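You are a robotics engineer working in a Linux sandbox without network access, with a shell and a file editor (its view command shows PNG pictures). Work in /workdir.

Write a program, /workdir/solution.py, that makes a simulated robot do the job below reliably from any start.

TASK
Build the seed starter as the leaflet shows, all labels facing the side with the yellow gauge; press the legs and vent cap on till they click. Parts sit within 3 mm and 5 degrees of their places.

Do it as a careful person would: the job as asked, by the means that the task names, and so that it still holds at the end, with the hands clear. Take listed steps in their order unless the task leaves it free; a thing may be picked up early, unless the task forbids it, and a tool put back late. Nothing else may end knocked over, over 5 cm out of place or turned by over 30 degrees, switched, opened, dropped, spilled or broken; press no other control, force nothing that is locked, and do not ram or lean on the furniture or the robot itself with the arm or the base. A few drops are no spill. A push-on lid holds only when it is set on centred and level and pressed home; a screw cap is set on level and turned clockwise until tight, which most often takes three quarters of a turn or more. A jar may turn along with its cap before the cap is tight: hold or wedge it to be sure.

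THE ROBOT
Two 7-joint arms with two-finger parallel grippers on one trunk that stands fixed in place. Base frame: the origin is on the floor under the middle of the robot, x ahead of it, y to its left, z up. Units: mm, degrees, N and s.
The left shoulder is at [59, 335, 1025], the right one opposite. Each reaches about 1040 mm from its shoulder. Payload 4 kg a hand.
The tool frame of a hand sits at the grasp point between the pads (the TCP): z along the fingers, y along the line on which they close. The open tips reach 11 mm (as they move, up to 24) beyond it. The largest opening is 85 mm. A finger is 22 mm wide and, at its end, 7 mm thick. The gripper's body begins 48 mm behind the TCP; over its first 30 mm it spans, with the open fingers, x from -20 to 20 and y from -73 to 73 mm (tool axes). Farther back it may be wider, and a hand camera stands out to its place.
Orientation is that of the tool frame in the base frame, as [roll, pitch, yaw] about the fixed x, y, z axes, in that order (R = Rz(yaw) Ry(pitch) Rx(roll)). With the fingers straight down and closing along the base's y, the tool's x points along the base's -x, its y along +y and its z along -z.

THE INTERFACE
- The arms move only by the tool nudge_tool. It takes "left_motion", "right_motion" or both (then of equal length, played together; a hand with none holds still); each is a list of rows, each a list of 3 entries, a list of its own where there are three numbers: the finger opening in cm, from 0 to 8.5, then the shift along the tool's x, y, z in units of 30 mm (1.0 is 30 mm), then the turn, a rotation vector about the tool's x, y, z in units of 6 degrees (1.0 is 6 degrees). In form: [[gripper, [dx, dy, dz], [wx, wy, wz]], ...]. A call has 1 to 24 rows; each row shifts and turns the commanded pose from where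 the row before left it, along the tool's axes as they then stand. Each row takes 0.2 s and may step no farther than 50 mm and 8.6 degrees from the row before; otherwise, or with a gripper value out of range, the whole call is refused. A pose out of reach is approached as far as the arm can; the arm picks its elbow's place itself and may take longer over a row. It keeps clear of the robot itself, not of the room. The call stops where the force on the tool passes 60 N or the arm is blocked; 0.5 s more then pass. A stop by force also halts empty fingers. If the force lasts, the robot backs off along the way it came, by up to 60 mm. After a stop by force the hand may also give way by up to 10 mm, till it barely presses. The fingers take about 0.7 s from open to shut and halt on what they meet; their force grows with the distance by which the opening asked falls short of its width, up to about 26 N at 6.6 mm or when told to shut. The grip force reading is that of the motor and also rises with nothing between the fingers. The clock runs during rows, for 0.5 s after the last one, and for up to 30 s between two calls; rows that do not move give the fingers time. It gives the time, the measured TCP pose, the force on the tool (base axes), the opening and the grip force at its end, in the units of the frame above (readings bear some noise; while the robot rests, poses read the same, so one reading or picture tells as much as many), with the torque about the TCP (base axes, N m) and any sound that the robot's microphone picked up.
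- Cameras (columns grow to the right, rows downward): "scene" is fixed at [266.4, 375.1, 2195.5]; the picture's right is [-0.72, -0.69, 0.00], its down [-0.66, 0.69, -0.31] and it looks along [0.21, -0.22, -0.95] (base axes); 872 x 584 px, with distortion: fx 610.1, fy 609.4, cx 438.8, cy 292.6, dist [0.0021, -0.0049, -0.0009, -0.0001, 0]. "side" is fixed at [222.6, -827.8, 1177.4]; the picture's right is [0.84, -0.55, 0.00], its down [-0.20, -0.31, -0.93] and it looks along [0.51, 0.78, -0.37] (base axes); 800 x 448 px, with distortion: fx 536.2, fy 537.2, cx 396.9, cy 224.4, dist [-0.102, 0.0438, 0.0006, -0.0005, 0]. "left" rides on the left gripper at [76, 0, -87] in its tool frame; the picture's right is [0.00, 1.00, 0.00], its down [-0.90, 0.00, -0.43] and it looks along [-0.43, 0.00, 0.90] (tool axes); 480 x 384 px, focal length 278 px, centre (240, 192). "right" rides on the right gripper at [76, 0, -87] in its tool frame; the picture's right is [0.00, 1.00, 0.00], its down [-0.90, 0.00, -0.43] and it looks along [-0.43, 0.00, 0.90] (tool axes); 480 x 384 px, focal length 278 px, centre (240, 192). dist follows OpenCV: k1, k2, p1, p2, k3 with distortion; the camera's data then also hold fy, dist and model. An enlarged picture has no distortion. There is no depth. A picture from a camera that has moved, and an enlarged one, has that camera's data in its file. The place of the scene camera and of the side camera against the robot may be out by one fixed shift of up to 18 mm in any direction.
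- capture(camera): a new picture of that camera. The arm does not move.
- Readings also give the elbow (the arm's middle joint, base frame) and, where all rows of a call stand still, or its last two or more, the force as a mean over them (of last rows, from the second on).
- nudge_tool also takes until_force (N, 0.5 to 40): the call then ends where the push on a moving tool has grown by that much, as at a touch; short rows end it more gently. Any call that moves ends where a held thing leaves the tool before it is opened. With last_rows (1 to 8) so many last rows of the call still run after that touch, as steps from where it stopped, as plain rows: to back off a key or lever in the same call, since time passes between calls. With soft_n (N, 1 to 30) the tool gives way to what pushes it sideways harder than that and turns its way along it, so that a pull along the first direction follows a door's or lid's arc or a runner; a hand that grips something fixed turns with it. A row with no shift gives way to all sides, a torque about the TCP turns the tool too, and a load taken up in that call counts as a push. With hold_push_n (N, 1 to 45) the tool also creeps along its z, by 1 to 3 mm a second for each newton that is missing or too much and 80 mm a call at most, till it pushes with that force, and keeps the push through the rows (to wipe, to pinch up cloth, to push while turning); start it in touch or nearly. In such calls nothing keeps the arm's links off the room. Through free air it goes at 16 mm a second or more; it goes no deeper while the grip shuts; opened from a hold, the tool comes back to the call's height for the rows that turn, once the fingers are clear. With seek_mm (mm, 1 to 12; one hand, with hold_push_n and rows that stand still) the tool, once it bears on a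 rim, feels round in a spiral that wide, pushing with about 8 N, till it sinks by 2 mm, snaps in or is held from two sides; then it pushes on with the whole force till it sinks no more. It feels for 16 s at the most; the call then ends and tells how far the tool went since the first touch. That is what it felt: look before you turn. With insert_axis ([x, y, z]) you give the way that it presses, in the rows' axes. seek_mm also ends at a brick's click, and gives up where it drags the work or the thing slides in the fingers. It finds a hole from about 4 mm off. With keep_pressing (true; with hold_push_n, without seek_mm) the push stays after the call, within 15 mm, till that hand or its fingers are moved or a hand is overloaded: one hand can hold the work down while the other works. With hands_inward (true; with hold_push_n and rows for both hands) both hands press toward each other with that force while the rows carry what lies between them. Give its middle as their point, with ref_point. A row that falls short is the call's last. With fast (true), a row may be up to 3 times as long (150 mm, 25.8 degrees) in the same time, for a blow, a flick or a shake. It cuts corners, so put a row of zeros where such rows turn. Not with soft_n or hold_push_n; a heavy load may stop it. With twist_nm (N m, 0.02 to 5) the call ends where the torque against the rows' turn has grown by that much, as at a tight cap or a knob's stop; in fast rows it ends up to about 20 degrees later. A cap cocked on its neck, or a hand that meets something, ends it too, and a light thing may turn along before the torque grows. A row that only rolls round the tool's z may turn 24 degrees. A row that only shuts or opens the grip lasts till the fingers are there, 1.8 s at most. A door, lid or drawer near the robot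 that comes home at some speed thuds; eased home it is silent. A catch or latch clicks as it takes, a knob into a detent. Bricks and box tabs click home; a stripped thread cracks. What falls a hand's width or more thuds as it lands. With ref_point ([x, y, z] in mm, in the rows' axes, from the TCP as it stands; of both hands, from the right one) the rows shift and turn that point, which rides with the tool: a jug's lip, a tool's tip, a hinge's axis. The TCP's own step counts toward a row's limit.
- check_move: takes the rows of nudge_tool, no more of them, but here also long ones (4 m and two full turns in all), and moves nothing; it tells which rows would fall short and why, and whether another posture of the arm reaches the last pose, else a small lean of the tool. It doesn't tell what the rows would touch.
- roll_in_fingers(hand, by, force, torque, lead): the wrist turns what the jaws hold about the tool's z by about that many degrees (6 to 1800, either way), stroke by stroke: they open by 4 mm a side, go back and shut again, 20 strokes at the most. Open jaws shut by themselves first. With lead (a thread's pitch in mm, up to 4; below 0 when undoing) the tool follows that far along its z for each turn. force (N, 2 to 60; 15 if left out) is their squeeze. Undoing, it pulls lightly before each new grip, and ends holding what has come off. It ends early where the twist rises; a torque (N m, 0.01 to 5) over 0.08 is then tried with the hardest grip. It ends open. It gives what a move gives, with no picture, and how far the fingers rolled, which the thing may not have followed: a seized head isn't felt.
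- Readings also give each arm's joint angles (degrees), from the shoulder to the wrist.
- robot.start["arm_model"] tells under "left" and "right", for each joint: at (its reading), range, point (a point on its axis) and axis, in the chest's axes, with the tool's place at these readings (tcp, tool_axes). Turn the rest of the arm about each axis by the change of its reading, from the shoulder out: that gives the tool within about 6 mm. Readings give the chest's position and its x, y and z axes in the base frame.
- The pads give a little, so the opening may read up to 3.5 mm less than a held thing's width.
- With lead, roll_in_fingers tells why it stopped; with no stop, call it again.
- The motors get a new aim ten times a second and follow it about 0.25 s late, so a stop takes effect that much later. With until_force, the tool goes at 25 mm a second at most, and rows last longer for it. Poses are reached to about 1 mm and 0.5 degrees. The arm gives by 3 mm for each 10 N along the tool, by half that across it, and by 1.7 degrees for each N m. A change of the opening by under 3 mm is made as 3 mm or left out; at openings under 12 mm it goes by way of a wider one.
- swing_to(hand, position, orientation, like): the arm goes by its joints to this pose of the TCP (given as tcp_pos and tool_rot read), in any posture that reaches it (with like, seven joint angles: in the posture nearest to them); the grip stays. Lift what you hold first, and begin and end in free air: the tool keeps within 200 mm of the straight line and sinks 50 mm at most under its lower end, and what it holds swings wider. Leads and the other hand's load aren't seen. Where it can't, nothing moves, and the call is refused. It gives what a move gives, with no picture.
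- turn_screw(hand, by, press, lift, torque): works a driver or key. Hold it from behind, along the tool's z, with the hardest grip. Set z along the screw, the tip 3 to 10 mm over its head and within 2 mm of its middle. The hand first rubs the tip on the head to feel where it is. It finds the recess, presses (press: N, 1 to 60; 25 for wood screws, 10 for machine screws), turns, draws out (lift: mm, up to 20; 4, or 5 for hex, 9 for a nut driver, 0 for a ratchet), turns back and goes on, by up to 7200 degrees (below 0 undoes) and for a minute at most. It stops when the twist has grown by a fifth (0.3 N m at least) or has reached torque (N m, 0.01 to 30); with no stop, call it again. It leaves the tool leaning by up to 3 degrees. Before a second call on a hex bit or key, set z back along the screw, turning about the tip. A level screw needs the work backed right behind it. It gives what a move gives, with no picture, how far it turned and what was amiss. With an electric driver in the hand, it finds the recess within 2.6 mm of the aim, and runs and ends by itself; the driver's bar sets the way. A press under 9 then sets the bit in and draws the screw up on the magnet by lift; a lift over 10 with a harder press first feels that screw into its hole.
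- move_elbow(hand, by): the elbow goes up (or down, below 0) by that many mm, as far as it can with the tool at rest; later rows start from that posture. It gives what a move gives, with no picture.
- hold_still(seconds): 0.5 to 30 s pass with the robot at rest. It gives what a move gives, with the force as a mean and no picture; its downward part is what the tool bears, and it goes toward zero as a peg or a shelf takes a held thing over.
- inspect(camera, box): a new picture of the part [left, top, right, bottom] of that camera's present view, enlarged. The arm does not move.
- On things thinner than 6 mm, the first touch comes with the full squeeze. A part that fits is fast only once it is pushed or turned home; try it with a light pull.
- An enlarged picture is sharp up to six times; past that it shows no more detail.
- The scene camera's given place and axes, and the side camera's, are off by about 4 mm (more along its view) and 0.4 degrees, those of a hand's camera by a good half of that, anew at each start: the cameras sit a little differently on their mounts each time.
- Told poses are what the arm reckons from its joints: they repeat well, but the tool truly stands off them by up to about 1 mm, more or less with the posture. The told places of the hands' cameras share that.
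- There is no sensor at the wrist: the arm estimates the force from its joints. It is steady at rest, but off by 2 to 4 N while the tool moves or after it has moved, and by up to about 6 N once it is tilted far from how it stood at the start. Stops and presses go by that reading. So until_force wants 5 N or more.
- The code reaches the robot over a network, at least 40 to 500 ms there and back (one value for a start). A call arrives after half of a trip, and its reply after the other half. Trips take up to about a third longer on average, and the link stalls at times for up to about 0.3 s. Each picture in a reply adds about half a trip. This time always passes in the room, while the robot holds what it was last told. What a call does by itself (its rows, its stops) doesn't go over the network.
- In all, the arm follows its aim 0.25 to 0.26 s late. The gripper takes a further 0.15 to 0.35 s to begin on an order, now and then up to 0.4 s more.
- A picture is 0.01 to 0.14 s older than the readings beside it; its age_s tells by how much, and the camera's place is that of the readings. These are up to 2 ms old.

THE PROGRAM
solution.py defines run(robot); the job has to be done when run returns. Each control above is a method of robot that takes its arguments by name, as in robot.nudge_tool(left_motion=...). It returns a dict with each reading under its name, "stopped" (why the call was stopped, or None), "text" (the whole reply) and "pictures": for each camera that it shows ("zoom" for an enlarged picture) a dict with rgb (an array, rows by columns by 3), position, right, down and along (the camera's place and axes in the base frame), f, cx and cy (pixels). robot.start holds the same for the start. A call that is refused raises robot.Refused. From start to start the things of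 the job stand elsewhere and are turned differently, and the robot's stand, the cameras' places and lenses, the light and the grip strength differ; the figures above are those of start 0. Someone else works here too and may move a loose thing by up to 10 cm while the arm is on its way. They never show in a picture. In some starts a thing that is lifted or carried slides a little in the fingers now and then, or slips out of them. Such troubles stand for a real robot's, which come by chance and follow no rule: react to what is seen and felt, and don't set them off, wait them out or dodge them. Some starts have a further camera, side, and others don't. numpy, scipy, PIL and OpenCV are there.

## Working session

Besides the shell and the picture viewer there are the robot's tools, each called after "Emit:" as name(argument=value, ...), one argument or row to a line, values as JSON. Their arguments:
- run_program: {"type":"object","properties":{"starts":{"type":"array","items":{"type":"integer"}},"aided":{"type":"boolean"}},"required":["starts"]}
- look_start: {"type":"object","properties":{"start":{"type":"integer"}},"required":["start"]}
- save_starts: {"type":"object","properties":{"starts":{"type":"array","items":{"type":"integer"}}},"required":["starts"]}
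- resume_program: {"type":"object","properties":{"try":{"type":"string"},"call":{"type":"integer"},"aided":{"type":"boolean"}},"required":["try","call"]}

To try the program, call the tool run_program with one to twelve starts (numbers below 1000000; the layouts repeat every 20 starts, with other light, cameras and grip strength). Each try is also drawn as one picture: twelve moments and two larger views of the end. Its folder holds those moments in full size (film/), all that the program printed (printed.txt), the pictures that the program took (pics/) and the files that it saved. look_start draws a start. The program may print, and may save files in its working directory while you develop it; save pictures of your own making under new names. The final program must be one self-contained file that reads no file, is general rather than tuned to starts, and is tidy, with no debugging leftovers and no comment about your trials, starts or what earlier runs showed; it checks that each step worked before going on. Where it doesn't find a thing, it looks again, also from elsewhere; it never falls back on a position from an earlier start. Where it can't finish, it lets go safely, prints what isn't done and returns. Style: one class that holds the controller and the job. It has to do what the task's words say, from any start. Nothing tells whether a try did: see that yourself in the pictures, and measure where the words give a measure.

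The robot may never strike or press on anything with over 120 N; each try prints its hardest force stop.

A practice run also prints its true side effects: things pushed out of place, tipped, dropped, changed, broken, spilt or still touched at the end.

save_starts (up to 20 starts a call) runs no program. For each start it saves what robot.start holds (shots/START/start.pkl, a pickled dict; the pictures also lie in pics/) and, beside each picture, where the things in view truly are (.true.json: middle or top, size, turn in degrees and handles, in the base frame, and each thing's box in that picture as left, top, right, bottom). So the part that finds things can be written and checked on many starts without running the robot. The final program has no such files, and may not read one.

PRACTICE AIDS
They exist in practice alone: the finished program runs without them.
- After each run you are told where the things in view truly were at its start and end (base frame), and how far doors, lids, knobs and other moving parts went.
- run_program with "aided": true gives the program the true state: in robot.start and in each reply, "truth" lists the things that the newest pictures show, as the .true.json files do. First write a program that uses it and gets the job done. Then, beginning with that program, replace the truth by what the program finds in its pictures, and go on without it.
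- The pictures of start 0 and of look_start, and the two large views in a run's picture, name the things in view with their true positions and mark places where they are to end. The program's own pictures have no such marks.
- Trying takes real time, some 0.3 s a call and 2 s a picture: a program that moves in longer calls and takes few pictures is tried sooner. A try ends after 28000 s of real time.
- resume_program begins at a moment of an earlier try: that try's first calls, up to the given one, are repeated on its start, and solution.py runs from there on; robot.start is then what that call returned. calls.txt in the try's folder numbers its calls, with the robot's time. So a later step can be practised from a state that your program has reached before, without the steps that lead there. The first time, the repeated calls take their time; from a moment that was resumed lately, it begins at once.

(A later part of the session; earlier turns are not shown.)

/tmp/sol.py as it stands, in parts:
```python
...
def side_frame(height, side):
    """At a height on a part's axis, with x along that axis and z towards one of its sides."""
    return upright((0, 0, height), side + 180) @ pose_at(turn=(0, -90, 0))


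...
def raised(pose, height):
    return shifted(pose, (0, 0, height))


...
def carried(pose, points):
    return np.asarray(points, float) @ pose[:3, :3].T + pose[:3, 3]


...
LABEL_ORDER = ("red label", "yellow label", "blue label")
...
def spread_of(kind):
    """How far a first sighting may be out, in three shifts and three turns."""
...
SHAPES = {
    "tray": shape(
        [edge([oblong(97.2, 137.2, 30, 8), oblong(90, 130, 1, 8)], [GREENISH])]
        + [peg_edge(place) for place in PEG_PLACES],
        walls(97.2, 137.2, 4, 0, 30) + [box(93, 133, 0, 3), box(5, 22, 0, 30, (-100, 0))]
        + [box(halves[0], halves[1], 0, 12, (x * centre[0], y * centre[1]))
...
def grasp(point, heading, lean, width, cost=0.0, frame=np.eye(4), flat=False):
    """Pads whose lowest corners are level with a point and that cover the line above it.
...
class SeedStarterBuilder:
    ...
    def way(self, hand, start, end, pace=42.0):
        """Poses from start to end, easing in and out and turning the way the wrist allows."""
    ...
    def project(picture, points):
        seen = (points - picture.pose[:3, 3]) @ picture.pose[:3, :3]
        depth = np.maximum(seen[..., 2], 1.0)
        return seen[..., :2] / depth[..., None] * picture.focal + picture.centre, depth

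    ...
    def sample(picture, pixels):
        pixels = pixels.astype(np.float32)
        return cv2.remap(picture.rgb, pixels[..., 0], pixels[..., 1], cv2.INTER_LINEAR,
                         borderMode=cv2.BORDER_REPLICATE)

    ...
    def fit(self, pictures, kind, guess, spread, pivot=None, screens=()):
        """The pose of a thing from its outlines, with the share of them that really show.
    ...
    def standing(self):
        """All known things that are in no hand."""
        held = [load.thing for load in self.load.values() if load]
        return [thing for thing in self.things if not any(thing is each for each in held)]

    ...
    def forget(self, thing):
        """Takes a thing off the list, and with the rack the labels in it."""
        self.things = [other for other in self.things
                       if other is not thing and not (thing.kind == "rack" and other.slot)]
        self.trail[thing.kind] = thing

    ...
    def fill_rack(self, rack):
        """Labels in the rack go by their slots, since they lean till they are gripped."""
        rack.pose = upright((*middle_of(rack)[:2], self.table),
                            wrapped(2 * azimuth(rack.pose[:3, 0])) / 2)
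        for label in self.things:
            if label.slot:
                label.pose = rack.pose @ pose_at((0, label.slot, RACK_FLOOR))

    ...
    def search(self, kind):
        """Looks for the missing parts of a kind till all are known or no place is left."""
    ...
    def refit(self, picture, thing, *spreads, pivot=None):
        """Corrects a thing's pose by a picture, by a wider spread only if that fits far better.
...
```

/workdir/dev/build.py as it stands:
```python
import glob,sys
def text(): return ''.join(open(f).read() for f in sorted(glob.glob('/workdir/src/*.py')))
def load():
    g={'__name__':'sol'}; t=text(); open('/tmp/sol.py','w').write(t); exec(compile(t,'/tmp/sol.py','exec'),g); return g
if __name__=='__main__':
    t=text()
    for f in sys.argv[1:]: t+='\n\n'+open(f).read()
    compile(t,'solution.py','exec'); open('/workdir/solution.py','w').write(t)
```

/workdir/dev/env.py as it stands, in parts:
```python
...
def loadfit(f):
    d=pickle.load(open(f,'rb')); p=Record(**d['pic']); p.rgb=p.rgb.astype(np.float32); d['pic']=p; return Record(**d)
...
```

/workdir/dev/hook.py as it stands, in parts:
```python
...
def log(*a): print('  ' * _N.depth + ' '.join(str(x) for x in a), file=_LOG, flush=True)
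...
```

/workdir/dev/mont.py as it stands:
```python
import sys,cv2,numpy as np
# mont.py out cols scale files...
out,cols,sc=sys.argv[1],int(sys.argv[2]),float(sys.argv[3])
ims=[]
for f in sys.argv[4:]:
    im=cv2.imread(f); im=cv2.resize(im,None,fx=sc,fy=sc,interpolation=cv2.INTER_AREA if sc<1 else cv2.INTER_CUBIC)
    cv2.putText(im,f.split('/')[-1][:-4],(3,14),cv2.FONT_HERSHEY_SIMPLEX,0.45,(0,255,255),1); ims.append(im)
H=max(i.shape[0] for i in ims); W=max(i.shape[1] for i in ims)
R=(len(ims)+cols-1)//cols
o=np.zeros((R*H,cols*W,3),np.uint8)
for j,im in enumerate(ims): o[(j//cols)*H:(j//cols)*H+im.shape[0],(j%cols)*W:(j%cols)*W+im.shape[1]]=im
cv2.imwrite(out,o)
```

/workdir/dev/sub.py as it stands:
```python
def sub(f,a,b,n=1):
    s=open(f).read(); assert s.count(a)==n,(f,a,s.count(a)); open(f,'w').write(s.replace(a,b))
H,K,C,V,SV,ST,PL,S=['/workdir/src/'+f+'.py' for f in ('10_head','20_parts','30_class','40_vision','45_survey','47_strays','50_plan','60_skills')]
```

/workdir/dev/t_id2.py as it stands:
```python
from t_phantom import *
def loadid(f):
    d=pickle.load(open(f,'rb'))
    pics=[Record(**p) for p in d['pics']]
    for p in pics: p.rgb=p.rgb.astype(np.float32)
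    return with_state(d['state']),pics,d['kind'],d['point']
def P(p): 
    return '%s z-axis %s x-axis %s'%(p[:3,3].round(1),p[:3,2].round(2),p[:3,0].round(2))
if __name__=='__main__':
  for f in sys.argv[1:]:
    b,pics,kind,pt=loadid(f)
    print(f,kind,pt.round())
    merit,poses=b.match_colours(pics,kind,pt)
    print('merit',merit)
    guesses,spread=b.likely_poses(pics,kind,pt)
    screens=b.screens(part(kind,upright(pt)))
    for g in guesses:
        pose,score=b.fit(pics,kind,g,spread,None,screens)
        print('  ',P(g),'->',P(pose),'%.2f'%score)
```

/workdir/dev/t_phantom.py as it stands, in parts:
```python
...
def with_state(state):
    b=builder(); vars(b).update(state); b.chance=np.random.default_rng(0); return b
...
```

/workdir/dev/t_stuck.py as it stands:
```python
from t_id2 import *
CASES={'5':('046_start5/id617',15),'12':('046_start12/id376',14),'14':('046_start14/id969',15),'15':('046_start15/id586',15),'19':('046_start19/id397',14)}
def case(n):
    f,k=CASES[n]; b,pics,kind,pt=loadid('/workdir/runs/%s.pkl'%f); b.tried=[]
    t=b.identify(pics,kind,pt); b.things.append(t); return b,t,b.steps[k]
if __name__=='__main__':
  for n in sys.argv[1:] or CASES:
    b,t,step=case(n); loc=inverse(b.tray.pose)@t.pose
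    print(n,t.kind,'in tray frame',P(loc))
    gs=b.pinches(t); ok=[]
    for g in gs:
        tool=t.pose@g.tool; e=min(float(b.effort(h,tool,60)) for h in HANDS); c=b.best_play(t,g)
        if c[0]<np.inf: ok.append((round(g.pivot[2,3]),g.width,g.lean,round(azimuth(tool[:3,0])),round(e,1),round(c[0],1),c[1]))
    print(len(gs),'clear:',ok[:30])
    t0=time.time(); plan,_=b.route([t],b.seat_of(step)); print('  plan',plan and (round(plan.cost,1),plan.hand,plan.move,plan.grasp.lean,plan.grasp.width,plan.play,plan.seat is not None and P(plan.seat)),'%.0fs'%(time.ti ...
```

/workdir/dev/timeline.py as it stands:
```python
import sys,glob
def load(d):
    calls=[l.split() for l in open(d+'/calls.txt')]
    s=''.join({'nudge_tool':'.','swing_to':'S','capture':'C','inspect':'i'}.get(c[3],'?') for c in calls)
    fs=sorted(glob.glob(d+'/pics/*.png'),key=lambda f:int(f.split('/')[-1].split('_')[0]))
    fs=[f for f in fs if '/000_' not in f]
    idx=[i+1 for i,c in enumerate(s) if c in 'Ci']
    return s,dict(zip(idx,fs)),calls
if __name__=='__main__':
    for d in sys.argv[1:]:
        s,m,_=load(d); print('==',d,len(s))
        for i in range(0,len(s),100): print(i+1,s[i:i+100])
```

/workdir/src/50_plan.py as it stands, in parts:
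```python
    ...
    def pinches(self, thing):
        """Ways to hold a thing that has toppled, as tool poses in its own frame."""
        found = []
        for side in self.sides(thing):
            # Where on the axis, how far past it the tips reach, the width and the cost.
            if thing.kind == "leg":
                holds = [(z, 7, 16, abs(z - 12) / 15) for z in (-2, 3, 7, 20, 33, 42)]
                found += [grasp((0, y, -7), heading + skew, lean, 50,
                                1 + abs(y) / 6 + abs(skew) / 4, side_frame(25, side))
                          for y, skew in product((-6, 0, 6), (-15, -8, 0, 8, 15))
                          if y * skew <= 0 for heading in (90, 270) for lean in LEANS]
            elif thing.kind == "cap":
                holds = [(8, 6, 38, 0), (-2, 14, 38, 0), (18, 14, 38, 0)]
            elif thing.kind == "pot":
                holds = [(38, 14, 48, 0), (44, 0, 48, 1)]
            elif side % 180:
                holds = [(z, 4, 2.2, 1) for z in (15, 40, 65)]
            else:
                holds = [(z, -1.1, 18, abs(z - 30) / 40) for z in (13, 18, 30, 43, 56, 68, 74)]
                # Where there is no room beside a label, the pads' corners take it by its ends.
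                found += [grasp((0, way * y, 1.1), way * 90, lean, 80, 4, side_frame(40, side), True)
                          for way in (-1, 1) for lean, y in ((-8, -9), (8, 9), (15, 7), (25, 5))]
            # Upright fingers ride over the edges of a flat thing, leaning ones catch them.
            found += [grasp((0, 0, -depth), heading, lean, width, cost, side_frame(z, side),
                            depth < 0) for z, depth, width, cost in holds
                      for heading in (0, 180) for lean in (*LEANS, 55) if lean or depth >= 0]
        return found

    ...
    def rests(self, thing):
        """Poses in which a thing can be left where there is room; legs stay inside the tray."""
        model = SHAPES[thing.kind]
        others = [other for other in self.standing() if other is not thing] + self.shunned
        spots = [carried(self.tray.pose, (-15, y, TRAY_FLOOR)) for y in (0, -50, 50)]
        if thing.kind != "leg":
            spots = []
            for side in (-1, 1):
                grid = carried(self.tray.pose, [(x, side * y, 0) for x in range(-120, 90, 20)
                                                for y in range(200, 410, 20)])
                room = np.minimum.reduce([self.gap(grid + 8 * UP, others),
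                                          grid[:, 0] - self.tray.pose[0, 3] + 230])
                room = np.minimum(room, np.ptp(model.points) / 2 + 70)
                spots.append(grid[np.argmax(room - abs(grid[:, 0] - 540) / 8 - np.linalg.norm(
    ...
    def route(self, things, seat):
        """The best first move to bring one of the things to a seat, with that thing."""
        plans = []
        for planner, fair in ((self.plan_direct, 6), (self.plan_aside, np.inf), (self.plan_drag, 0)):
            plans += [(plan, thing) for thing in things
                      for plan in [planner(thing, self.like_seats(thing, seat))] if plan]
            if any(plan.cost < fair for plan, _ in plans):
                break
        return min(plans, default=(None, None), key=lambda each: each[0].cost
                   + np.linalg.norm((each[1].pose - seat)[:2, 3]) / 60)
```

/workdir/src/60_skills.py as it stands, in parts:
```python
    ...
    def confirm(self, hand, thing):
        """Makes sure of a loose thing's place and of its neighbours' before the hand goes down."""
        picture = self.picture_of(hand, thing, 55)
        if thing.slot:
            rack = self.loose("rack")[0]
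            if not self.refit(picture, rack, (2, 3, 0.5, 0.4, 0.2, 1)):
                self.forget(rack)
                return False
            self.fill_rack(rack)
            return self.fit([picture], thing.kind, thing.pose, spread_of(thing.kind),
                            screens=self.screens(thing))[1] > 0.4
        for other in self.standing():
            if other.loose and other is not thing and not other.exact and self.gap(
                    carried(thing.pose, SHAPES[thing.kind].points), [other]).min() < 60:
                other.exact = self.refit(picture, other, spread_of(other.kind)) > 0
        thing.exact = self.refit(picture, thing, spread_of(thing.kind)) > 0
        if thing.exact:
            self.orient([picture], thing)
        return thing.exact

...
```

```bash
cd /workdir && python - <<'EOF'
import sys; sys.path.insert(0,'dev')
from sub import *
sub(PL,'''        others = [other for other in self.standing() if other is not thing]
        points = carried(raised(thing.pose, 4), SHAPES[thing.kind].skin * (1, 0.6, 1))
''','''        # The cap is light enough to be shoved out of the way.
        others = [other for other in self.standing() if other is not thing and other.kind != "cap"]
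        points = carried(raised(thing.pose, 4), SHAPES[thing.kind].skin * (1, 0.6, 1))
''')
EOF
python dev/build.py dev/hook.py >/dev/null; cd dev; timeout 550 python t_stuck.py 14; cat mkresume.py; grep -n "rack" ../runs/046_start14/log.txt | head -40
```

```text
14 yellow label in tray frame [-109.6  -58.4    2. ] z-axis [-0.16  0.99 -0.  ] x-axis [-0.  0.  1.]
388 clear: []
  plan (np.float64(3.6), 'left', 'drag', 20, 0, 16, '[ 503.3 -168.2  741.9] z-axis [-0.16  0.99 -0.  ] x-axis [-0.  0.  1.]') 23s
# mkresume.py try call [extra.py]: solution.py that goes on from the state saved at that call
import sys,base64,pickle,subprocess,zlib
tr,call=sys.argv[1],sys.argv[2]
blob=base64.b64encode(zlib.compress(open(f'/workdir/runs/{tr}/state{call}.pkl','rb').read())).decode()
extra=open(sys.argv[3]).read() if len(sys.argv)>3 else 'def _go(b): _B.prepare = lambda s: None; b.build()\n'
open('/tmp/res.py','w').write(f'''
import base64, zlib
_STATE = pickle.loads(zlib.decompress(base64.b64decode("{blob}")))
{extra}
def _run(robot):
    b = object.__new__(_B); vars(b).update(_STATE); b.robot = _Count(robot); _N.calls = {call}
    b.readings = b.robot.hold_still(seconds=0.5)
    for k, v in _DEFAULTS().items():
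        if not hasattr(b, k): setattr(b, k, v)
    b.lens = {{hand: b.capture(hand) for hand in HANDS}}
    _go(b)
def _DEFAULTS(): return dict(steps=[], tried=[])
''')
subprocess.run(['python','/workdir/dev/build.py','/workdir/dev/hook.py','/tmp/res.py'],check=True)
35:    rack [602.8 -417.8 740.3 | yaw 176.6 tilt 0.2] mid [ 602.8 -417.7  753.3] loose 0.86
47:> read_rack @42 t=84
48:  f023 rack 0.71 [603.3 -418.0 740.4 | yaw 176.7 tilt 0.2] d [ 0.5 -0.2  0.1] [0.  0.1 0.1]
101:    f053 rack 0.99 [603.2 -418.2 740.4 | yaw -3.5 tilt 0.2] d [-0.2 -0.3  0.5] [ 0.2 -0.  -0.2]
422:    f192 rack 0.80 [603.0 -418.1 740.6 | yaw -3.4 tilt 0.2] d [-0.1  0.1  0.2] [0.  0.  0.1]
469:    f198 rack 0.97 [602.9 -418.2 740.5 | yaw -3.2 tilt 0.2] d [-0.1 -0.1  0.6] [ 0.2 -0.   0.2]
492:    f201 rack 0.65 [597.3 -413.5 740.1 | yaw -2.0 tilt 0.1] d [-5.6  4.8  0.2] [ 0.1 -0.   1.2]
547:    f209 rack 0.91 [597.0 -413.3 740.4 | yaw -1.9 tilt 0.1] d [-0.3  0.2  0.5] [ 0.1 -0.   0. ]
590:    f214 rack 0.89 [597.1 -413.3 740.3 | yaw -2.1 tilt 0.1] d [0.1 0.1 0.4] [-0.1  0.  -0.1]
612:    f222 rack 0.90 [597.0 -413.1 740.3 | yaw -2.1 tilt 0.0] d [-0.1  0.2  0.3] [-0.   0.  -0.1]
651:      rack [597.0 -413.1 739.9 | yaw -2.1 tilt 0.0] mid [ 597.  -413.1  752.9] loose 0.86
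668:  > read_rack @634 t=1340
669:    f230 rack 0.75 [596.5 -413.1 740.1 | yaw -2.3 tilt 0.0] d [-0.6 -0.1  0.2] [-0.   0.  -0.2]
677:    f237 rack 0.97 [596.8 -413.3 740.1 | yaw -2.3 tilt 0.1] d [ 0.3 -0.2  0.2] [-0.1  0.   0. ]
762:    f265 rack 0.96 [595.9 -413.7 740.2 | yaw -3.0 tilt 0.1] d [-0.9 -0.4  0.3] [-0.1  0.  -0.7]
1048:      rack [595.9 -413.7 739.9 | yaw -3.0 tilt 0.0] mid [ 595.9 -413.7  752.9] loose 0.86
1064:  > read_rack @978 t=1912
1065:    f339 rack 0.74 [596.1 -413.5 739.9 | yaw -2.8 tilt 0.0] d [ 0.2  0.1 -0. ] [0.  0.  0.1]
1091:      rack [596.1 -413.6 739.9 | yaw -2.8 tilt 0.0] mid [ 596.1 -413.6  752.9] loose 0.86
1107:  > read_rack @996 t=1952
1108:    f346 rack 0.75 [596.2 -413.6 740.0 | yaw -2.9 tilt 0.0] d [ 0.1 -0.1  0.1] [ 0.   0.  -0.1]
1134:      rack [596.2 -413.6 739.9 | yaw -2.9 tilt 0.0] mid [ 596.2 -413.6  752.9] loose 0.86
1150:  > read_rack @1015 t=1993
1151:    f353 rack 0.74 [596.0 -413.5 739.9 | yaw -2.9 tilt 0.0] d [-0.2  0.1  0. ] [-0.  0.  0.]
```

```bash
cd /workdir/dev && cat t_col.py; sed -n 485,500p ../runs/046_start14/log.txt; sed -n 540,556p ../runs/046_start14/log.txt
```

```text
from t_phantom import *
import re
rows=[]
for run in sorted(glob.glob('/workdir/runs/046_*'))+sorted(glob.glob('/workdir/runs/029_*')):
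    st=sorted(glob.glob(run+'/state*.pkl')); b=with_state(pickle.load(open(st[0],'rb')))
    L=open(run+'/log.txt').read().split('\n')
    for i,l in enumerate(L):
        m=re.search(r'(f\d+) (\w+ label) ([\d.]+)',l)
        if m and re.search(r'f\d+ rack',L[i-1]) and '> pick' in L[i-2]:
            d=loadfit(run+'/'+m.group(1)+'.pkl')
            sc=[b.fit([d.pic],k,d.guess,d.spread,None,d.screens)[1] for k in LABEL_ORDER]
            pts=carried(d.pose,list(__import__('itertools').product([0],(-7,0,7),(50,60,70,78))))
            t=b.sample(Record(rgb=b.tints(d.pic)),b.project(d.pic,pts)[0][None])[0]
            shown=np.argmin([(((t-mean)/sp)**2).sum(-1) for mean,sp in MATERIALS.values()],0)
            share=np.mean(shown==list(MATERIALS).index(MADE_OF[d.kind]))
            k=LABEL_ORDER.index(d.kind); rows.append((sc[k],max(sc[:k]+sc[k+1:]),share,run[-12:],m.group(1),d.kind))
rows.sort(key=lambda r:r[2])
for r in rows[:14]: print('own %.2f other %.2f share %.2f'%r[:3],*r[3:])
rows.sort(key=lambda r:r[0]); print()
for r in rows[:10]: print('own %.2f other %.2f share %.2f'%r[:3],*r[3:])
print(len(rows),'other max',max(r[1] for r in rows if r[2]>.5),'other>own',sum(r[1]>r[0] for r in rows))
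            f200 yellow label 1.00 [608.1 -325.1 780.6 | yaw -3.2 tilt 1.0] d [-1.1 -0.   0.1] [ 0.   1.2 -0. ]
          > feel_down right [608.1 -325.6 823.1 | yaw 86.8 tilt 168.8] 2.50 @466 t=990
          < feel_down 15.06
            miss before [ 0.11 -0.04] after [ 0.81 -0.74] rot [ 0.2   0.01 -0.01] F [-0.7  0.   3.9] w 1.9
    < unload True
  < recover True
  > pick yellow label[608.2 -323.4 745.9 | yaw -3.2 tilt 0.0] plan(right cost 0.4 lean 10 w 2.2 play 16 drop 0) [703.4 -79.5 771.9 | yaw -0.1 tilt 0.0] @470 t=998
    f201 rack 0.65 [597.3 -413.5 740.1 | yaw -2.0 tilt 0.1] d [-5.6  4.8  0.2] [ 0.1 -0.   1.2]
    f202 yellow label 0.11 [600.9 -318.4 745.9 | yaw -1.9 tilt 0.7] d [ 0.8  0.2 -0. ] [-0.1  0.7  0. ]
    FAIL finding the yellow label at its place
  > recover @473 t=1000
  < recover False
  > look_round [ 600.59 -318.57  759.92] 200 1 @474 t=1001
  < look_round (rec)
  > examine yellow label [ 623.11 -327.25  739.79] @477 t=1010
    > look_round [ 623.11 -327.25  739.79] 80.30 3 @477 t=1010
    < feel_down 5.76
      miss before [-0.13 -0.29] after [0.97 0.31] rot [ 0.22 -0.06 -0.  ] F [-1.2 -0.5  2.7] w 18.1
  > check_seat right yellow label[701.5 -79.4 772.6 | yaw -0.3 tilt 0.2] yellow label[700.9 -80.0 771.9 | yaw -0.1 tilt 0.0] @533 t=1146
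    f208 yellow label 1.00 [701.8 -79.6 773.0 | yaw -0.4 tilt 0.6] d [1.5 0.4 1. ] [ 0.1  0.6 -0.1]
    > tick_off yellow label[701.8 -79.6 773.0 | yaw -0.4 tilt 0.6] yellow label[700.9 -80.0 771.9 | yaw -0.1 tilt 0.0] @535 t=1148
> install blue label[700.8 -140.0 771.9 | yaw -0.1 tilt 0.0] @535 t=1148
  > pick blue label[598.0 -394.5 745.9 | yaw -2.0 tilt 0.0] plan(right cost 0.4 lean 0 w 2.2 play 16 drop 0) [703.6 -139.0 771.9 | yaw 0.6 tilt 0.0] @535 t=1148
    f209 rack 0.91 [597.0 -413.3 740.4 | yaw -1.9 tilt 0.1] d [-0.3  0.2  0.5] [ 0.1 -0.   0. ]
    f210 blue label 0.45 [597.9 -394.4 745.9 | yaw -1.1 tilt 0.0] d [ 0.2 -0.   0. ] [ 0.  -0.   0.8]
    > feel_down right [597.7 -394.4 826.6 | yaw 88.1 tilt 180.0] 4 [-0.  0.  1.] @541 t=1158
    < feel_down 0.46
      miss before [0.23 0.45] after [-0.17 -0.45] rot [0.   0.1  0.25] F [-1.1  0.   2.8] w 18.4
      not held: w 0.0
    FAIL gripping the blue label
      held w 18.1 F [-1.   0.1  2.8]
  > recover @544 t=1163
  < recover False
```

```bash
cd /workdir/dev && ls ../runs | cut -c1-3 | sort -u | tr '\n' ' '; cat > t_col2.py <<'EOF'
from t_phantom import *
import re, itertools
rows=[]
for run in sorted(glob.glob('/workdir/runs/0*')):
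    st=sorted(glob.glob(run+'/state*.pkl'))
    if not st or run.split('/')[-1][:3]<'026': continue
    try: b=with_state(pickle.load(open(st[0],'rb')))
    except Exception: continue
    L=open(run+'/log.txt').read().split('\n')
    for i,l in enumerate(L):
        m=re.search(r'(f\d+) (\w+ label) ([\d.]+)',l)
        if m and re.search(r'f\d+ rack',L[i-1]) and '> pick' in L[i-2]:
            try: d=loadfit(run+'/'+m.group(1)+'.pkl')
            except Exception: continue
            face=carried(d.pose,list(itertools.product([0],(-7,-6,6,7),(50,60,70))))
            red,green,blue=np.median(np.log(b.sample(d.pic,b.project(d.pic,face)[0][None])+8)[0],axis=0)
            t=np.array([red-green-0.5,green-blue-0.55,blue-red-0.2]); k=LABEL_ORDER.index(d.kind)
            rows.append((t[k]-np.delete(t,k).max(),float(m.group(3)),run[-12:],m.group(1),d.kind))
rows.sort()
print(len(rows))
for r in rows[:20]: print('margin %.2f own %.2f'%r[:2],*r[2:])
EOF
python t_col2.py
```

```text
002 003 004 005 006 007 008 009 010 011 012 013 014 015 016 017 018 019 020 021 022 023 024 025 026 027 028 029 030 031 032 033 034 035 036 037 038 039 040 041 042 043 044 046 305
margin -0.13 own 0.15 /039_start13 f232 yellow label
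margin -0.10 own 0.50 /039_start13 f241 yellow label
margin -0.10 own 0.22 /039_start13 f223 yellow label
margin -0.05 own 0.76 /039_start13 f256 yellow label
margin 0.04 own 0.65 /039_start13 f274 yellow label
margin 0.05 own 0.87 /039_start13 f265 yellow label
margin 0.05 own 0.74 /046_start14 f215 red label
margin 0.12 own 0.87 /029_start59 f188 yellow label
margin 0.14 own 0.11 /046_start14 f202 yellow label
margin 0.23 own 0.45 /046_start14 f210 blue label
margin 0.31 own 0.85 /040_start13 f235 yellow label
margin 0.37 own 0.87 /039_start12 f154 yellow label
margin 0.42 own 1.00 /046_start19 f186 red label
margin 0.44 own 0.33 /039_start13 f214 yellow label
margin 0.45 own 1.00 /039_start15 f270 red label
margin 0.46 own 1.00 /046_start15 f229 red label
margin 0.50 own 0.96 /039_start13 f208 red label
margin 0.50 own 0.98 /043_start13 f230 yellow label
margin 0.54 own 1.00 /040_start13 f224 red label
margin 0.55 own 1.00 /029_start59 f173 red label
```

```bash
cd /workdir && python dev/mont.py /tmp/m.png 4 0.8 runs/046_start14/f202.jpg runs/046_start14/f210.jpg runs/046_start14/f215.jpg runs/046_start14/f223.jpg runs/029_start59/f188.jpg runs/039_start13/f256.jpg runs/039_start13/f265.jpg runs/040_start13/f235.jpg; cd dev; python t_col.py | head -12
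```

```text
own 0.11 other 0.10 share 0.00 /046_start14 f202 yellow label
own 0.43 other 0.42 share 0.25 /046_start14 f210 blue label
own 0.74 other 1.00 share 0.25 /046_start14 f215 red label
own 0.68 other 0.94 share 0.33 /046_start14 f223 yellow label
own 1.00 other 0.62 share 0.50 /046_start15 f229 red label
own 0.89 other 0.85 share 0.58 /029_start59 f188 yellow label
own 1.00 other 0.66 share 0.67 /046_start16 f196 red label
own 0.57 other 0.78 share 0.67 /029_start59 f179 yellow label
own 1.00 other 0.79 share 0.75 /046_start16 f178 red label
own 1.00 other 0.51 share 0.83 /029_start40 f172 blue label
own 1.00 other 0.71 share 0.92 /046_start19 f186 red label
own 1.00 other 0.52 share 0.92 /046_start19 f200 blue label
```

View /tmp/m.png

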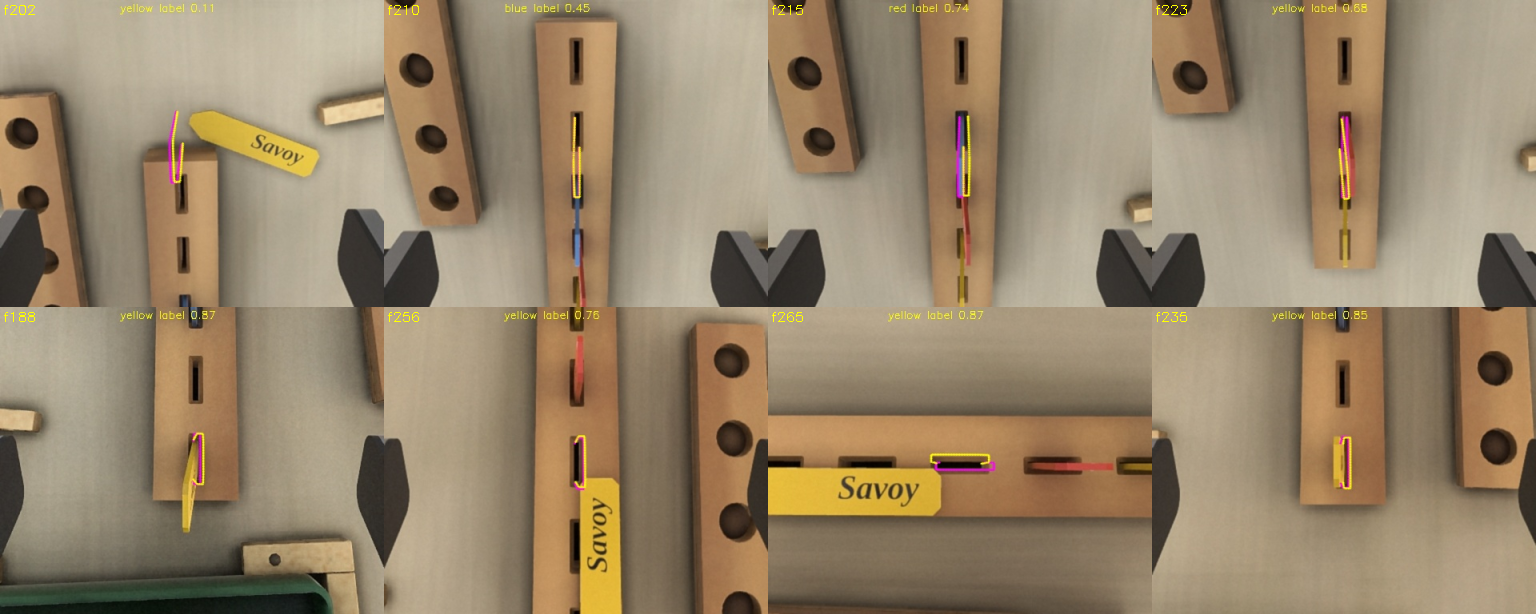

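```bash
cd /workdir && python - <<'EOF'
import sys; sys.path.insert(0,'dev')
from sub import *
sub(S,'''            if not self.refit(picture, rack, (2, 3, 0.5, 0.4, 0.2, 1)):
                self.forget(rack)
                return False
            self.fill_rack(rack)
            return self.fit([picture], thing.kind, thing.pose, spread_of(thing.kind),
                            screens=self.screens(thing))[1] > 0.4
''','''            found = self.refit(picture, rack, (2, 3, 0.5, 0.4, 0.2, 1))
            self.fill_rack(rack)
            if found and self.fit([picture], thing.kind, thing.pose, spread_of(thing.kind),
                                  screens=self.screens(thing))[1] > 0.5:
                return True
            # A rack that was moved by the width of a slot fits as well as one that was not.
            self.forget(rack)
            return False
''')
sub(PL,'''                found += [grasp((0, way * y, 1.1), way * 90, lean, 80, 4, side_frame(40, side), True)
                          for way in (-1, 1) for lean, y in ((-8, -9), (8, 9), (15, 7), (25, 5))]
''','''                found += [grasp((0, way * y, 1.1), way * 90, lean, 80, 4, side_frame(40, side),
                                flat=True)
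                          for way in (-1, 1) for lean, y in ((-8, -9), (8, 9), (15, 7), (25, 5))]
''')
sub(PL,'''        for planner, fair in ((self.plan_direct, 6), (self.plan_aside, np.inf), (self.plan_drag, 0)):
''','''        for planner, fair in ((self.plan_direct, 6), (self.plan_aside, np.inf),
                              (self.plan_drag, np.inf)):
''')
EOF
awk 'length>100' src/*.py; ls runs/046_start15/state* runs/046_start19/state* runs/046_start12/state* runs/046_start5/state*| tr '\n' ' '; grep -n "DROPPED\|IDENT\|GAVE" runs/046_start{15,19,12,5}/log.txt | cut -c1-170
```

```text
runs/046_start12/state122.pkl runs/046_start12/state164.pkl runs/046_start12/state203.pkl runs/046_start12/state228.pkl runs/046_start12/state252.pkl runs/046_start12/state272.pkl runs/046_start12/state291.pkl runs/046_start12/state313.pkl runs/046_start12/state332.pkl runs/046_start12/state354.pkl runs/046_start12/state397.pkl runs/046_start12/state415.pkl runs/046_start12/state435.pkl runs/046_start12/state44.pkl runs/046_start12/state85.pkl runs/046_start15/state140.pkl runs/046_start15/state201.pkl runs/046_start15/state258.pkl runs/046_start15/state279.pkl runs/046_start15/state302.pkl runs/046_start15/state322.pkl runs/046_start15/state340.pkl runs/046_start15/state363.pkl runs/046_start15/state384.pkl runs/046_start15/state406.pkl runs/046_start15/state423.pkl runs/046_start15/state46.pkl runs/046_start15/state486.pkl runs/046_start15/state504.pkl runs/046_start15/state568.pkl runs/046_start15/state86.pkl runs/046_start19/state124.pkl runs/046_start19/state164.pkl runs/046_start19/state204.pkl runs/046_start19/state229.pkl runs/046_start19/state252.pkl runs/046_start19/state270.pkl runs/046_start19/state290.pkl runs/046_start19/state313.pkl runs/046_start19/state335.pkl runs/046_start19/state374.pkl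 runs/046_start19/state419.pkl runs/046_start19/state45.pkl runs/046_start19/state456.pkl runs/046_start19/state522.pkl runs/046_start19/state84.pkl runs/046_start5/state106.pkl runs/046_start5/state141.pkl runs/046_start5/state197.pkl runs/046_start5/state237.pkl runs/046_start5/state260.pkl runs/046_start5/state286.pkl runs/046_start5/state330.pkl runs/046_start5/state352.pkl runs/046_start5/state373.pkl runs/046_start5/state394.pkl runs/046_start5/state416.pkl runs/046_start5/state458.pkl runs/046_start5/state46.pkl runs/046_start5/state475.pkl runs/046_start5/state549.pkl runs/046_start5/state570.pkl runs/046_start15/log.txt:118:    IDENT leg @104 ('[594.1 -472.0 745.2 | yaw -170.0 tilt 89.9]', np.float64(0.93))
runs/046_start15/log.txt:503:    DROPPED yellow label 0.11 [616.7 -85.4 785.1 | yaw -0.2 tilt 0.1] @432
runs/046_start15/log.txt:515:    IDENT yellow label @446 ('[609.1 -28.1 742.4 | yaw 96.7 tilt 90.0]', 1.0)
runs/046_start15/log.txt:581:    DROPPED red label 0.92 [632.6 72.1 818.3 | yaw -0.3 tilt 0.1] @517
runs/046_start15/log.txt:593:    IDENT red label @531 ('[639.8 83.3 743.3 | yaw -4.2 tilt 2.5]', 0.89)
runs/046_start15/log.txt:634:    IDENT red label @548 ('[638.0 83.0 741.7 | yaw 178.8 tilt 1.0]', 0.87)
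runs/046_start15/log.txt:695:    IDENT yellow label @586 ('[610.0 -29.0 740.5 | yaw 96.8 tilt 90.1]', 0.97)
runs/046_start15/log.txt:739:    IDENT yellow label @603 ('[609.5 -28.8 741.3 | yaw 96.8 tilt 90.2]', 0.7)
runs/046_start15/log.txt:783:    IDENT yellow label @621 ('[609.8 -28.7 740.4 | yaw 96.9 tilt 89.8]', 0.99)
runs/046_start15/log.txt:827:    IDENT yellow label @641 ('[609.8 -28.9 740.7 | yaw 96.8 tilt 90.1]', 0.86)
runs/046_start15/log.txt:871:    IDENT yellow label @659 ('[609.5 -28.7 741.1 | yaw 96.8 tilt 90.1]', 0.71)
runs/046_start15/log.txt:915:    IDENT yellow label @678 ('[609.8 -28.9 740.5 | yaw 96.9 tilt 89.9]', 0.98)
runs/046_start15/log.txt:959:    IDENT yellow label @696 ('[609.9 -28.8 739.8 | yaw 96.9 tilt 89.5]', np.float64(0.84))
runs/046_start15/log.txt:1003:    IDENT yellow label @715 ('[609.9 -28.9 740.2 | yaw 96.9 tilt 89.8]', 1.0)
runs/046_start15/log.txt:1047:    IDENT yellow label @733 ('[610.0 -28.8 739.9 | yaw 96.8 tilt 90.1]', 0.88)
runs/046_start15/log.txt:1091:    IDENT yellow label @751 ('[609.9 -28.8 741.0 | yaw 96.9 tilt 90.2]', 0.86)
runs/046_start15/log.txt:1135:    IDENT yellow label @769 ('[609.8 -28.7 739.7 | yaw 96.9 tilt 90.0]', 0.86)
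runs/046_start15/log.txt:1139:GAVE UP yellow label finding a yellow label that can be taken
runs/046_start19/log.txt:384:    IDENT pot @355 ('[730.5 602.3 740.8 | yaw -78.5 tilt 0.4]', 0.95)
runs/046_start19/log.txt:427:    DROPPED red label 0.57 [625.2 54.2 820.4 | yaw -0.6 tilt 0.2] @384
runs/046_start19/log.txt:439:    IDENT red label @397 ('[609.9 101.6 740.9 | yaw 105.6 tilt 89.7]', 1.0)
runs/046_start19/log.txt:478:    IDENT yellow label @438 ('[675.5 -133.2 752.7 | yaw -1.8 tilt 31.8]', 0.96)
runs/046_start19/log.txt:507:    DROPPED blue label 0.95 [718.4 5.8 818.8 | yaw 0.0 tilt 0.2] @465
runs/046_start19/log.txt:519:    IDENT blue label @482 ('[712.5 7.8 805.6 | yaw 0.5 tilt 90.0]', 0.93)
runs/046_start19/log.txt:588:    IDENT red label @538 ('[610.1 100.6 742.3 | yaw 105.4 tilt 90.6]', 0.73)
runs/046_start19/log.txt:632:    IDENT red label @556 ('[610.1 100.7 742.4 | yaw 105.6 tilt 90.8]', 0.91)
runs/046_start19/log.txt:676:    IDENT red label @573 ('[610.1 100.9 741.1 | yaw 105.6 tilt 90.2]', 0.98)
runs/046_start19/log.txt:720:    IDENT red label @591 ('[610.3 101.1 741.3 | yaw 105.4 tilt 90.4]', 0.73)
runs/046_start19/log.txt:764:    IDENT red label @608 ('[610.1 100.9 741.0 | yaw 105.6 tilt 90.5]', 0.96)
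runs/046_start19/log.txt:808:    IDENT red label @625 ('[610.2 100.8 742.0 | yaw 105.5 tilt 90.3]', 0.82)
runs/046_start19/log.txt:852:    IDENT red label @644 ('[610.1 100.5 742.0 | yaw 105.5 tilt 90.6]', 0.93)
runs/046_start19/log.txt:896:    IDENT red label @662 ('[610.1 100.6 741.4 | yaw 105.6 tilt 90.2]', 0.98)
runs/046_start19/log.txt:940:    IDENT red label @679 ('[610.2 100.7 741.3 | yaw 105.6 tilt 90.1]', 1.0)
runs/046_start19/log.txt:984:    IDENT red label @697 ('[610.0 100.9 741.6 | yaw 105.5 tilt 90.3]', 0.96)
runs/046_start19/log.txt:1028:    IDENT red label @714 ('[610.2 100.8 741.6 | yaw 105.5 tilt 90.5]', 0.73)
runs/046_start19/log.txt:1032:GAVE UP red label finding a red label that can be taken
runs/046_start12/log.txt:356:    DROPPED red label 0.95 [703.7 205.5 821.6 | yaw -0.2 tilt 0.1] @363
runs/046_start12/log.txt:368:    IDENT red label @376 ('[705.6 218.6 791.5 | yaw 5.2 tilt 86.6]', 0.99)
runs/046_start12/log.txt:472:    IDENT red label @455 ('[705.4 217.3 792.1 | yaw 5.0 tilt 86.4]', 0.71)
runs/046_start12/log.txt:516:    IDENT red label @478 ('[705.5 217.2 792.4 | yaw 5.0 tilt 86.3]', 0.73)
runs/046_start12/log.txt:560:    IDENT red label @500 ('[705.7 218.6 792.2 | yaw 3.9 tilt 88.4]', 0.66)
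runs/046_start12/log.txt:604:    IDENT red label @523 ('[705.6 218.0 791.3 | yaw 4.8 tilt 86.8]', 0.78)
runs/046_start12/log.txt:648:    IDENT red label @545 ('[705.4 217.3 792.2 | yaw 5.0 tilt 86.4]', 0.74)
runs/046_start12/log.txt:692:    IDENT red label @570 ('[705.7 218.6 792.5 | yaw 4.0 tilt 88.2]', 0.66)
runs/046_start12/log.txt:736:    IDENT red label @594 ('[705.9 218.6 792.2 | yaw 3.7 tilt 88.6]', 0.65)
runs/046_start12/log.txt:780:    IDENT red label @616 ('[705.5 217.3 792.0 | yaw 5.0 tilt 86.3]', 0.74)
runs/046_start12/log.txt:824:    IDENT red label @640 ('[705.7 217.9 791.7 | yaw 4.5 tilt 87.7]', 0.69)
runs/046_start12/log.txt:868:    IDENT red label @662 ('[705.8 218.8 792.6 | yaw 3.8 tilt 88.5]', 0.65)
runs/046_start12/log.txt:912:    IDENT red label @685 ('[705.6 217.2 791.9 | yaw 5.1 tilt 86.3]', 0.74)
runs/046_start12/log.txt:916:GAVE UP red label finding a red label that can be taken
runs/046_start5/log.txt:79:    IDENT leg @75 ('[540.2 -52.1 751.5 | yaw -131.4 tilt 90.3]', 1.0)
runs/046_start5/log.txt:164:    IDENT leg @163 ('[358.8 -467.7 748.9 | yaw -41.8 tilt 90.3]', 0.99)
runs/046_start5/log.txt:293:    IDENT pot @312 ('[506.1 186.7 739.6 | yaw 45.3 tilt 0.9]', 0.81)
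runs/046_start5/log.txt:430:    DROPPED red label 0.89 [599.3 -56.2 820.1 | yaw -0.4 tilt 0.3] @428
runs/046_start5/log.txt:491:    DROPPED blue label 0.06 [488.1 -270.7 825.2 | yaw 2.0 tilt 0.4] @485
runs/046_start5/log.txt:503:    IDENT blue label @501 ('[498.0 -302.6 742.4 | yaw -28.8 tilt 90.2]', 0.99)
runs/046_start5/log.txt:573:    DROPPED yellow label 0.57 [508.9 -202.8 812.4 | yaw 0.7 tilt 0.4] @579
runs/046_start5/log.txt:585:    IDENT yellow label @594 ('[500.6 -266.8 742.1 | yaw 36.4 tilt 89.8]', 1.0)
runs/046_start5/log.txt:608:    IDENT yellow label @617 ('[561.7 87.3 791.6 | yaw -87.7 tilt 89.8]', 1.0)
runs/046_start5/log.txt:652:    IDENT yellow label @637 ('[561.9 87.2 791.3 | yaw -87.7 tilt 89.9]', 1.0)
runs/046_start5/log.txt:696:    IDENT yellow label @656 ('[561.6 87.2 791.0 | yaw -87.7 tilt 89.8]', 1.0)
runs/046_start5/log.txt:740:    IDENT yellow label @676 ('[561.9 87.2 791.7 | yaw -87.7 tilt 90.1]', 1.0)
runs/046_start5/log.txt:784:    IDENT yellow label @695 ('[561.8 87.2 791.5 | yaw -87.7 tilt 90.0]', 1.0)
runs/046_start5/log.txt:828:    IDENT yellow label @715 ('[561.7 87.3 791.4 | yaw -87.6 tilt 89.9]', 1.0)
runs/046_start5/log.txt:872:    IDENT yellow label @736 ('[562.0 87.1 791.1 | yaw -87.6 tilt 89.8]', 1.0)
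runs/046_start5/log.txt:916:    IDENT yellow label @756 ('[561.8 87.2 791.0 | yaw -87.6 tilt 89.8]', 1.0)
runs/046_start5/log.txt:960:    IDENT yellow label @775 ('[562.1 87.1 791.6 | yaw -87.7 tilt 90.0]', 1.0)
runs/046_start5/log.txt:1004:    IDENT yellow label @794 ('[561.7 87.1 791.5 | yaw -87.6 tilt 89.9]', 1.0)
runs/046_start5/log.txt:1008:GAVE UP yellow label finding a yellow label that can be taken
```

```bash
cd /workdir && python dev/mkresume.py 046_start19 522
```

```text
(no output)
```

Emit:
resume_program(
  try="046_start19",
  call=522,
)

```text
start 19: the program ran to its end; ended at 1846 s after 244 calls; force stops 0; side effects: none; picture: runs/047_start19/film.png
truly, at the start (base frame, mm): pot deck middle [816.0, -246.0, 760.0], turned -97.0 degrees; sown pot middle [624.0, 444.0, 770.0], turned -126.0 degrees; sown pot middle [544.0, 569.0, 770.0], turned -120.0 degrees; sown pot middle [557.0, -25.0, 770.0], turned -157.0 degrees; sown pot middle [669.0, 321.0, 770.0], turned -53.0 degrees; sown pot middle [550.0, 254.0, 770.0], turned 77.0 degrees; sown pot middle [717.0, 587.0, 770.0], turned 13.0 degrees; red pot label middle [672.0, -239.0, 786.0], turned -93.0 degrees; yellow pot label middle [677.0, -125.0, 786.0], turned -93.0 degrees; blue pot label middle [674.0, -201.0, 786.0], turned -93.0 degrees; red pot label middle [676.0, -163.0, 786.0], turned -93.0 degrees; yellow pot label middle [671.0, -277.0, 786.0], turned -93.0 degrees; blue pot label middle [669.0, -315.0, 786.0], turned -93.0 degrees; humidity dome middle [812.0, 371.0, 794.0], turned 88.0 degrees; deck leg middle [742.0, -447.0, 748.0], turned 169.0 degrees; deck leg middle [554.0, -97.0, 748.0], turned -139.0 degrees
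truly, at the end (base frame, mm): pot deck middle [716.0, 70.0, 791.0], turned -90.0 degrees; sown pot middle [680.0, 130.0, 774.0], turned 90.0 degrees; sown pot middle [680.0, 70.0, 774.0], turned 90.0 degrees; sown pot middle [751.0, 70.0, 774.0], turned 90.0 degrees; sown pot middle [751.0, 130.0, 774.0], turned -90.0 degrees; sown pot middle [751.0, 11.0, 774.0], turned 90.0 degrees; sown pot middle [680.0, 10.0, 774.0], turned -90.0 degrees; red pot label middle [752.0, 130.0, 812.0], turned -90.0 degrees; yellow pot label middle [751.0, 69.0, 812.0], turned -90.0 degrees; blue pot label middle [752.0, 12.0, 812.0], turned 90.0 degrees; red pot label middle [680.0, 129.0, 812.0], turned 90.0 degrees; yellow pot label middle [680.0, 70.0, 812.0], turned -90.0 degrees; blue pot label middle [679.0, 10.0, 812.0], turned -90.0 degrees; humidity dome middle [716.0, 69.0, 845.0], turned 90.0 degrees; deck leg middle [766.0, -33.0, 769.0], turned -30.0 degrees; deck leg middle [667.0, 171.0, 769.0], turned -178.0 degrees
```

```bash
cd /workdir && grep -n "drag\|FAIL\|IDENT" runs/047_start19/log.txt | cut -c1-200; python dev/mkresume.py 046_start12 435
```

```text
2:  > drag red label[609.9 101.6 740.9 | yaw 105.6 tilt 89.7] plan(right cost 3.1 lean 20 w 0 play 16 drop 0 drag) @525 t=1186
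8:    FAIL finding the red label at its place
18:    IDENT red label @547 ('[610.3 100.7 741.5 | yaw 105.6 tilt 90.1]', 0.99)
19:  > drag red label[610.3 100.7 741.5 | yaw 105.6 tilt 90.1] plan(left cost 3.5 lean 10 w 0 play 16 drop 0 drag) @547 t=1267
25:    FAIL finding the red label at its place
35:    IDENT red label @570 ('[610.0 100.6 741.2 | yaw 105.5 tilt 90.1]', 0.99)
36:  > drag red label[610.0 100.6 741.2 | yaw 105.5 tilt 90.1] plan(left cost 4.4 lean 10 w 0 play 16 drop 0 drag) @570 t=1346
42:    FAIL finding the red label at its place
52:    IDENT red label @594 ('[610.2 100.3 741.3 | yaw 105.5 tilt 90.2]', 0.99)
53:  > drag red label[610.2 100.3 741.3 | yaw 105.5 tilt 90.2] plan(left cost 8.1 lean 20 w 0 play 16 drop 0 drag) @594 t=1429
59:    FAIL finding the red label at its place
69:    IDENT red label @619 ('[601.1 94.6 741.5 | yaw 105.7 tilt 90.2]', 0.99)
```

Emit:
resume_program(
  try="046_start12",
  call=435,
)

```text
start 12: the program ran to its end; ended at 1235 s after 174 calls; force stops 0; side effects: none; picture: runs/048_start12/film.png
truly, at the start (base frame, mm): pot deck middle [862.0, -175.0, 760.0], turned -86.0 degrees; sown pot middle [556.0, 519.0, 770.0], turned 129.0 degrees; sown pot middle [555.0, 432.0, 770.0], turned -82.0 degrees; sown pot middle [562.0, 300.0, 770.0], turned -28.0 degrees; sown pot middle [642.0, 532.0, 770.0], turned -110.0 degrees; sown pot middle [644.0, 443.0, 770.0], turned -55.0 degrees; sown pot middle [658.0, 352.0, 770.0], turned -84.0 degrees; red pot label middle [642.0, -169.0, 786.0], turned -98.0 degrees; yellow pot label middle [657.0, -56.0, 786.0], turned -98.0 degrees; blue pot label middle [647.0, -132.0, 786.0], turned -98.0 degrees; red pot label middle [652.0, -94.0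, 786.0], turned -98.0 degrees; yellow pot label middle [636.0, -207.0, 786.0], turned -98.0 degrees; blue pot label middle [631.0, -245.0, 786.0], turned -98.0 degrees; humidity dome middle [784.0, 476.0, 794.0], turned -91.0 degrees; deck leg middle [733.0, -388.0, 748.0], turned -19.0 degrees; deck leg middle [542.0, -61.0, 748.0], turned -40.0 degrees
truly, at the end (base frame, mm): pot deck middle [715.0, 119.0, 791.0], turned -90.0 degrees; sown pot middle [678.0, 119.0, 774.0], turned 90.0 degrees; sown pot middle [679.0, 179.0, 774.0], turned 90.0 degrees; sown pot middle [750.0, 118.0, 774.0], turned 90.0 degrees; sown pot middle [678.0, 59.0, 774.0], turned 90.0 degrees; sown pot middle [750.0, 58.0, 774.0], turned -90.0 degrees; sown pot middle [751.0, 178.0, 774.0], turned -90.0 degrees; red pot label middle [750.0, 178.0, 812.0], turned -90.0 degrees; yellow pot label middle [750.0, 119.0, 812.0], turned -90.0 degrees; blue pot label middle [750.0, 59.0, 812.0], turned -90.0 degrees; red pot label middle [679.0, 179.0, 812.0], turned -90.0 degrees; yellow pot label middle [678.0, 118.0, 812.0], turned -90.0 degrees; blue pot label middle [678.0, 59.0, 812.0], turned -90.0 degrees; humidity dome middle [716.0, 118.0, 845.0], turned -90.0 degrees; deck leg middle [665.0, 221.0, 769.0], turned 1.0 degrees; deck leg middle [765.0, 221.0, 769.0], turned 1.0 degrees
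```

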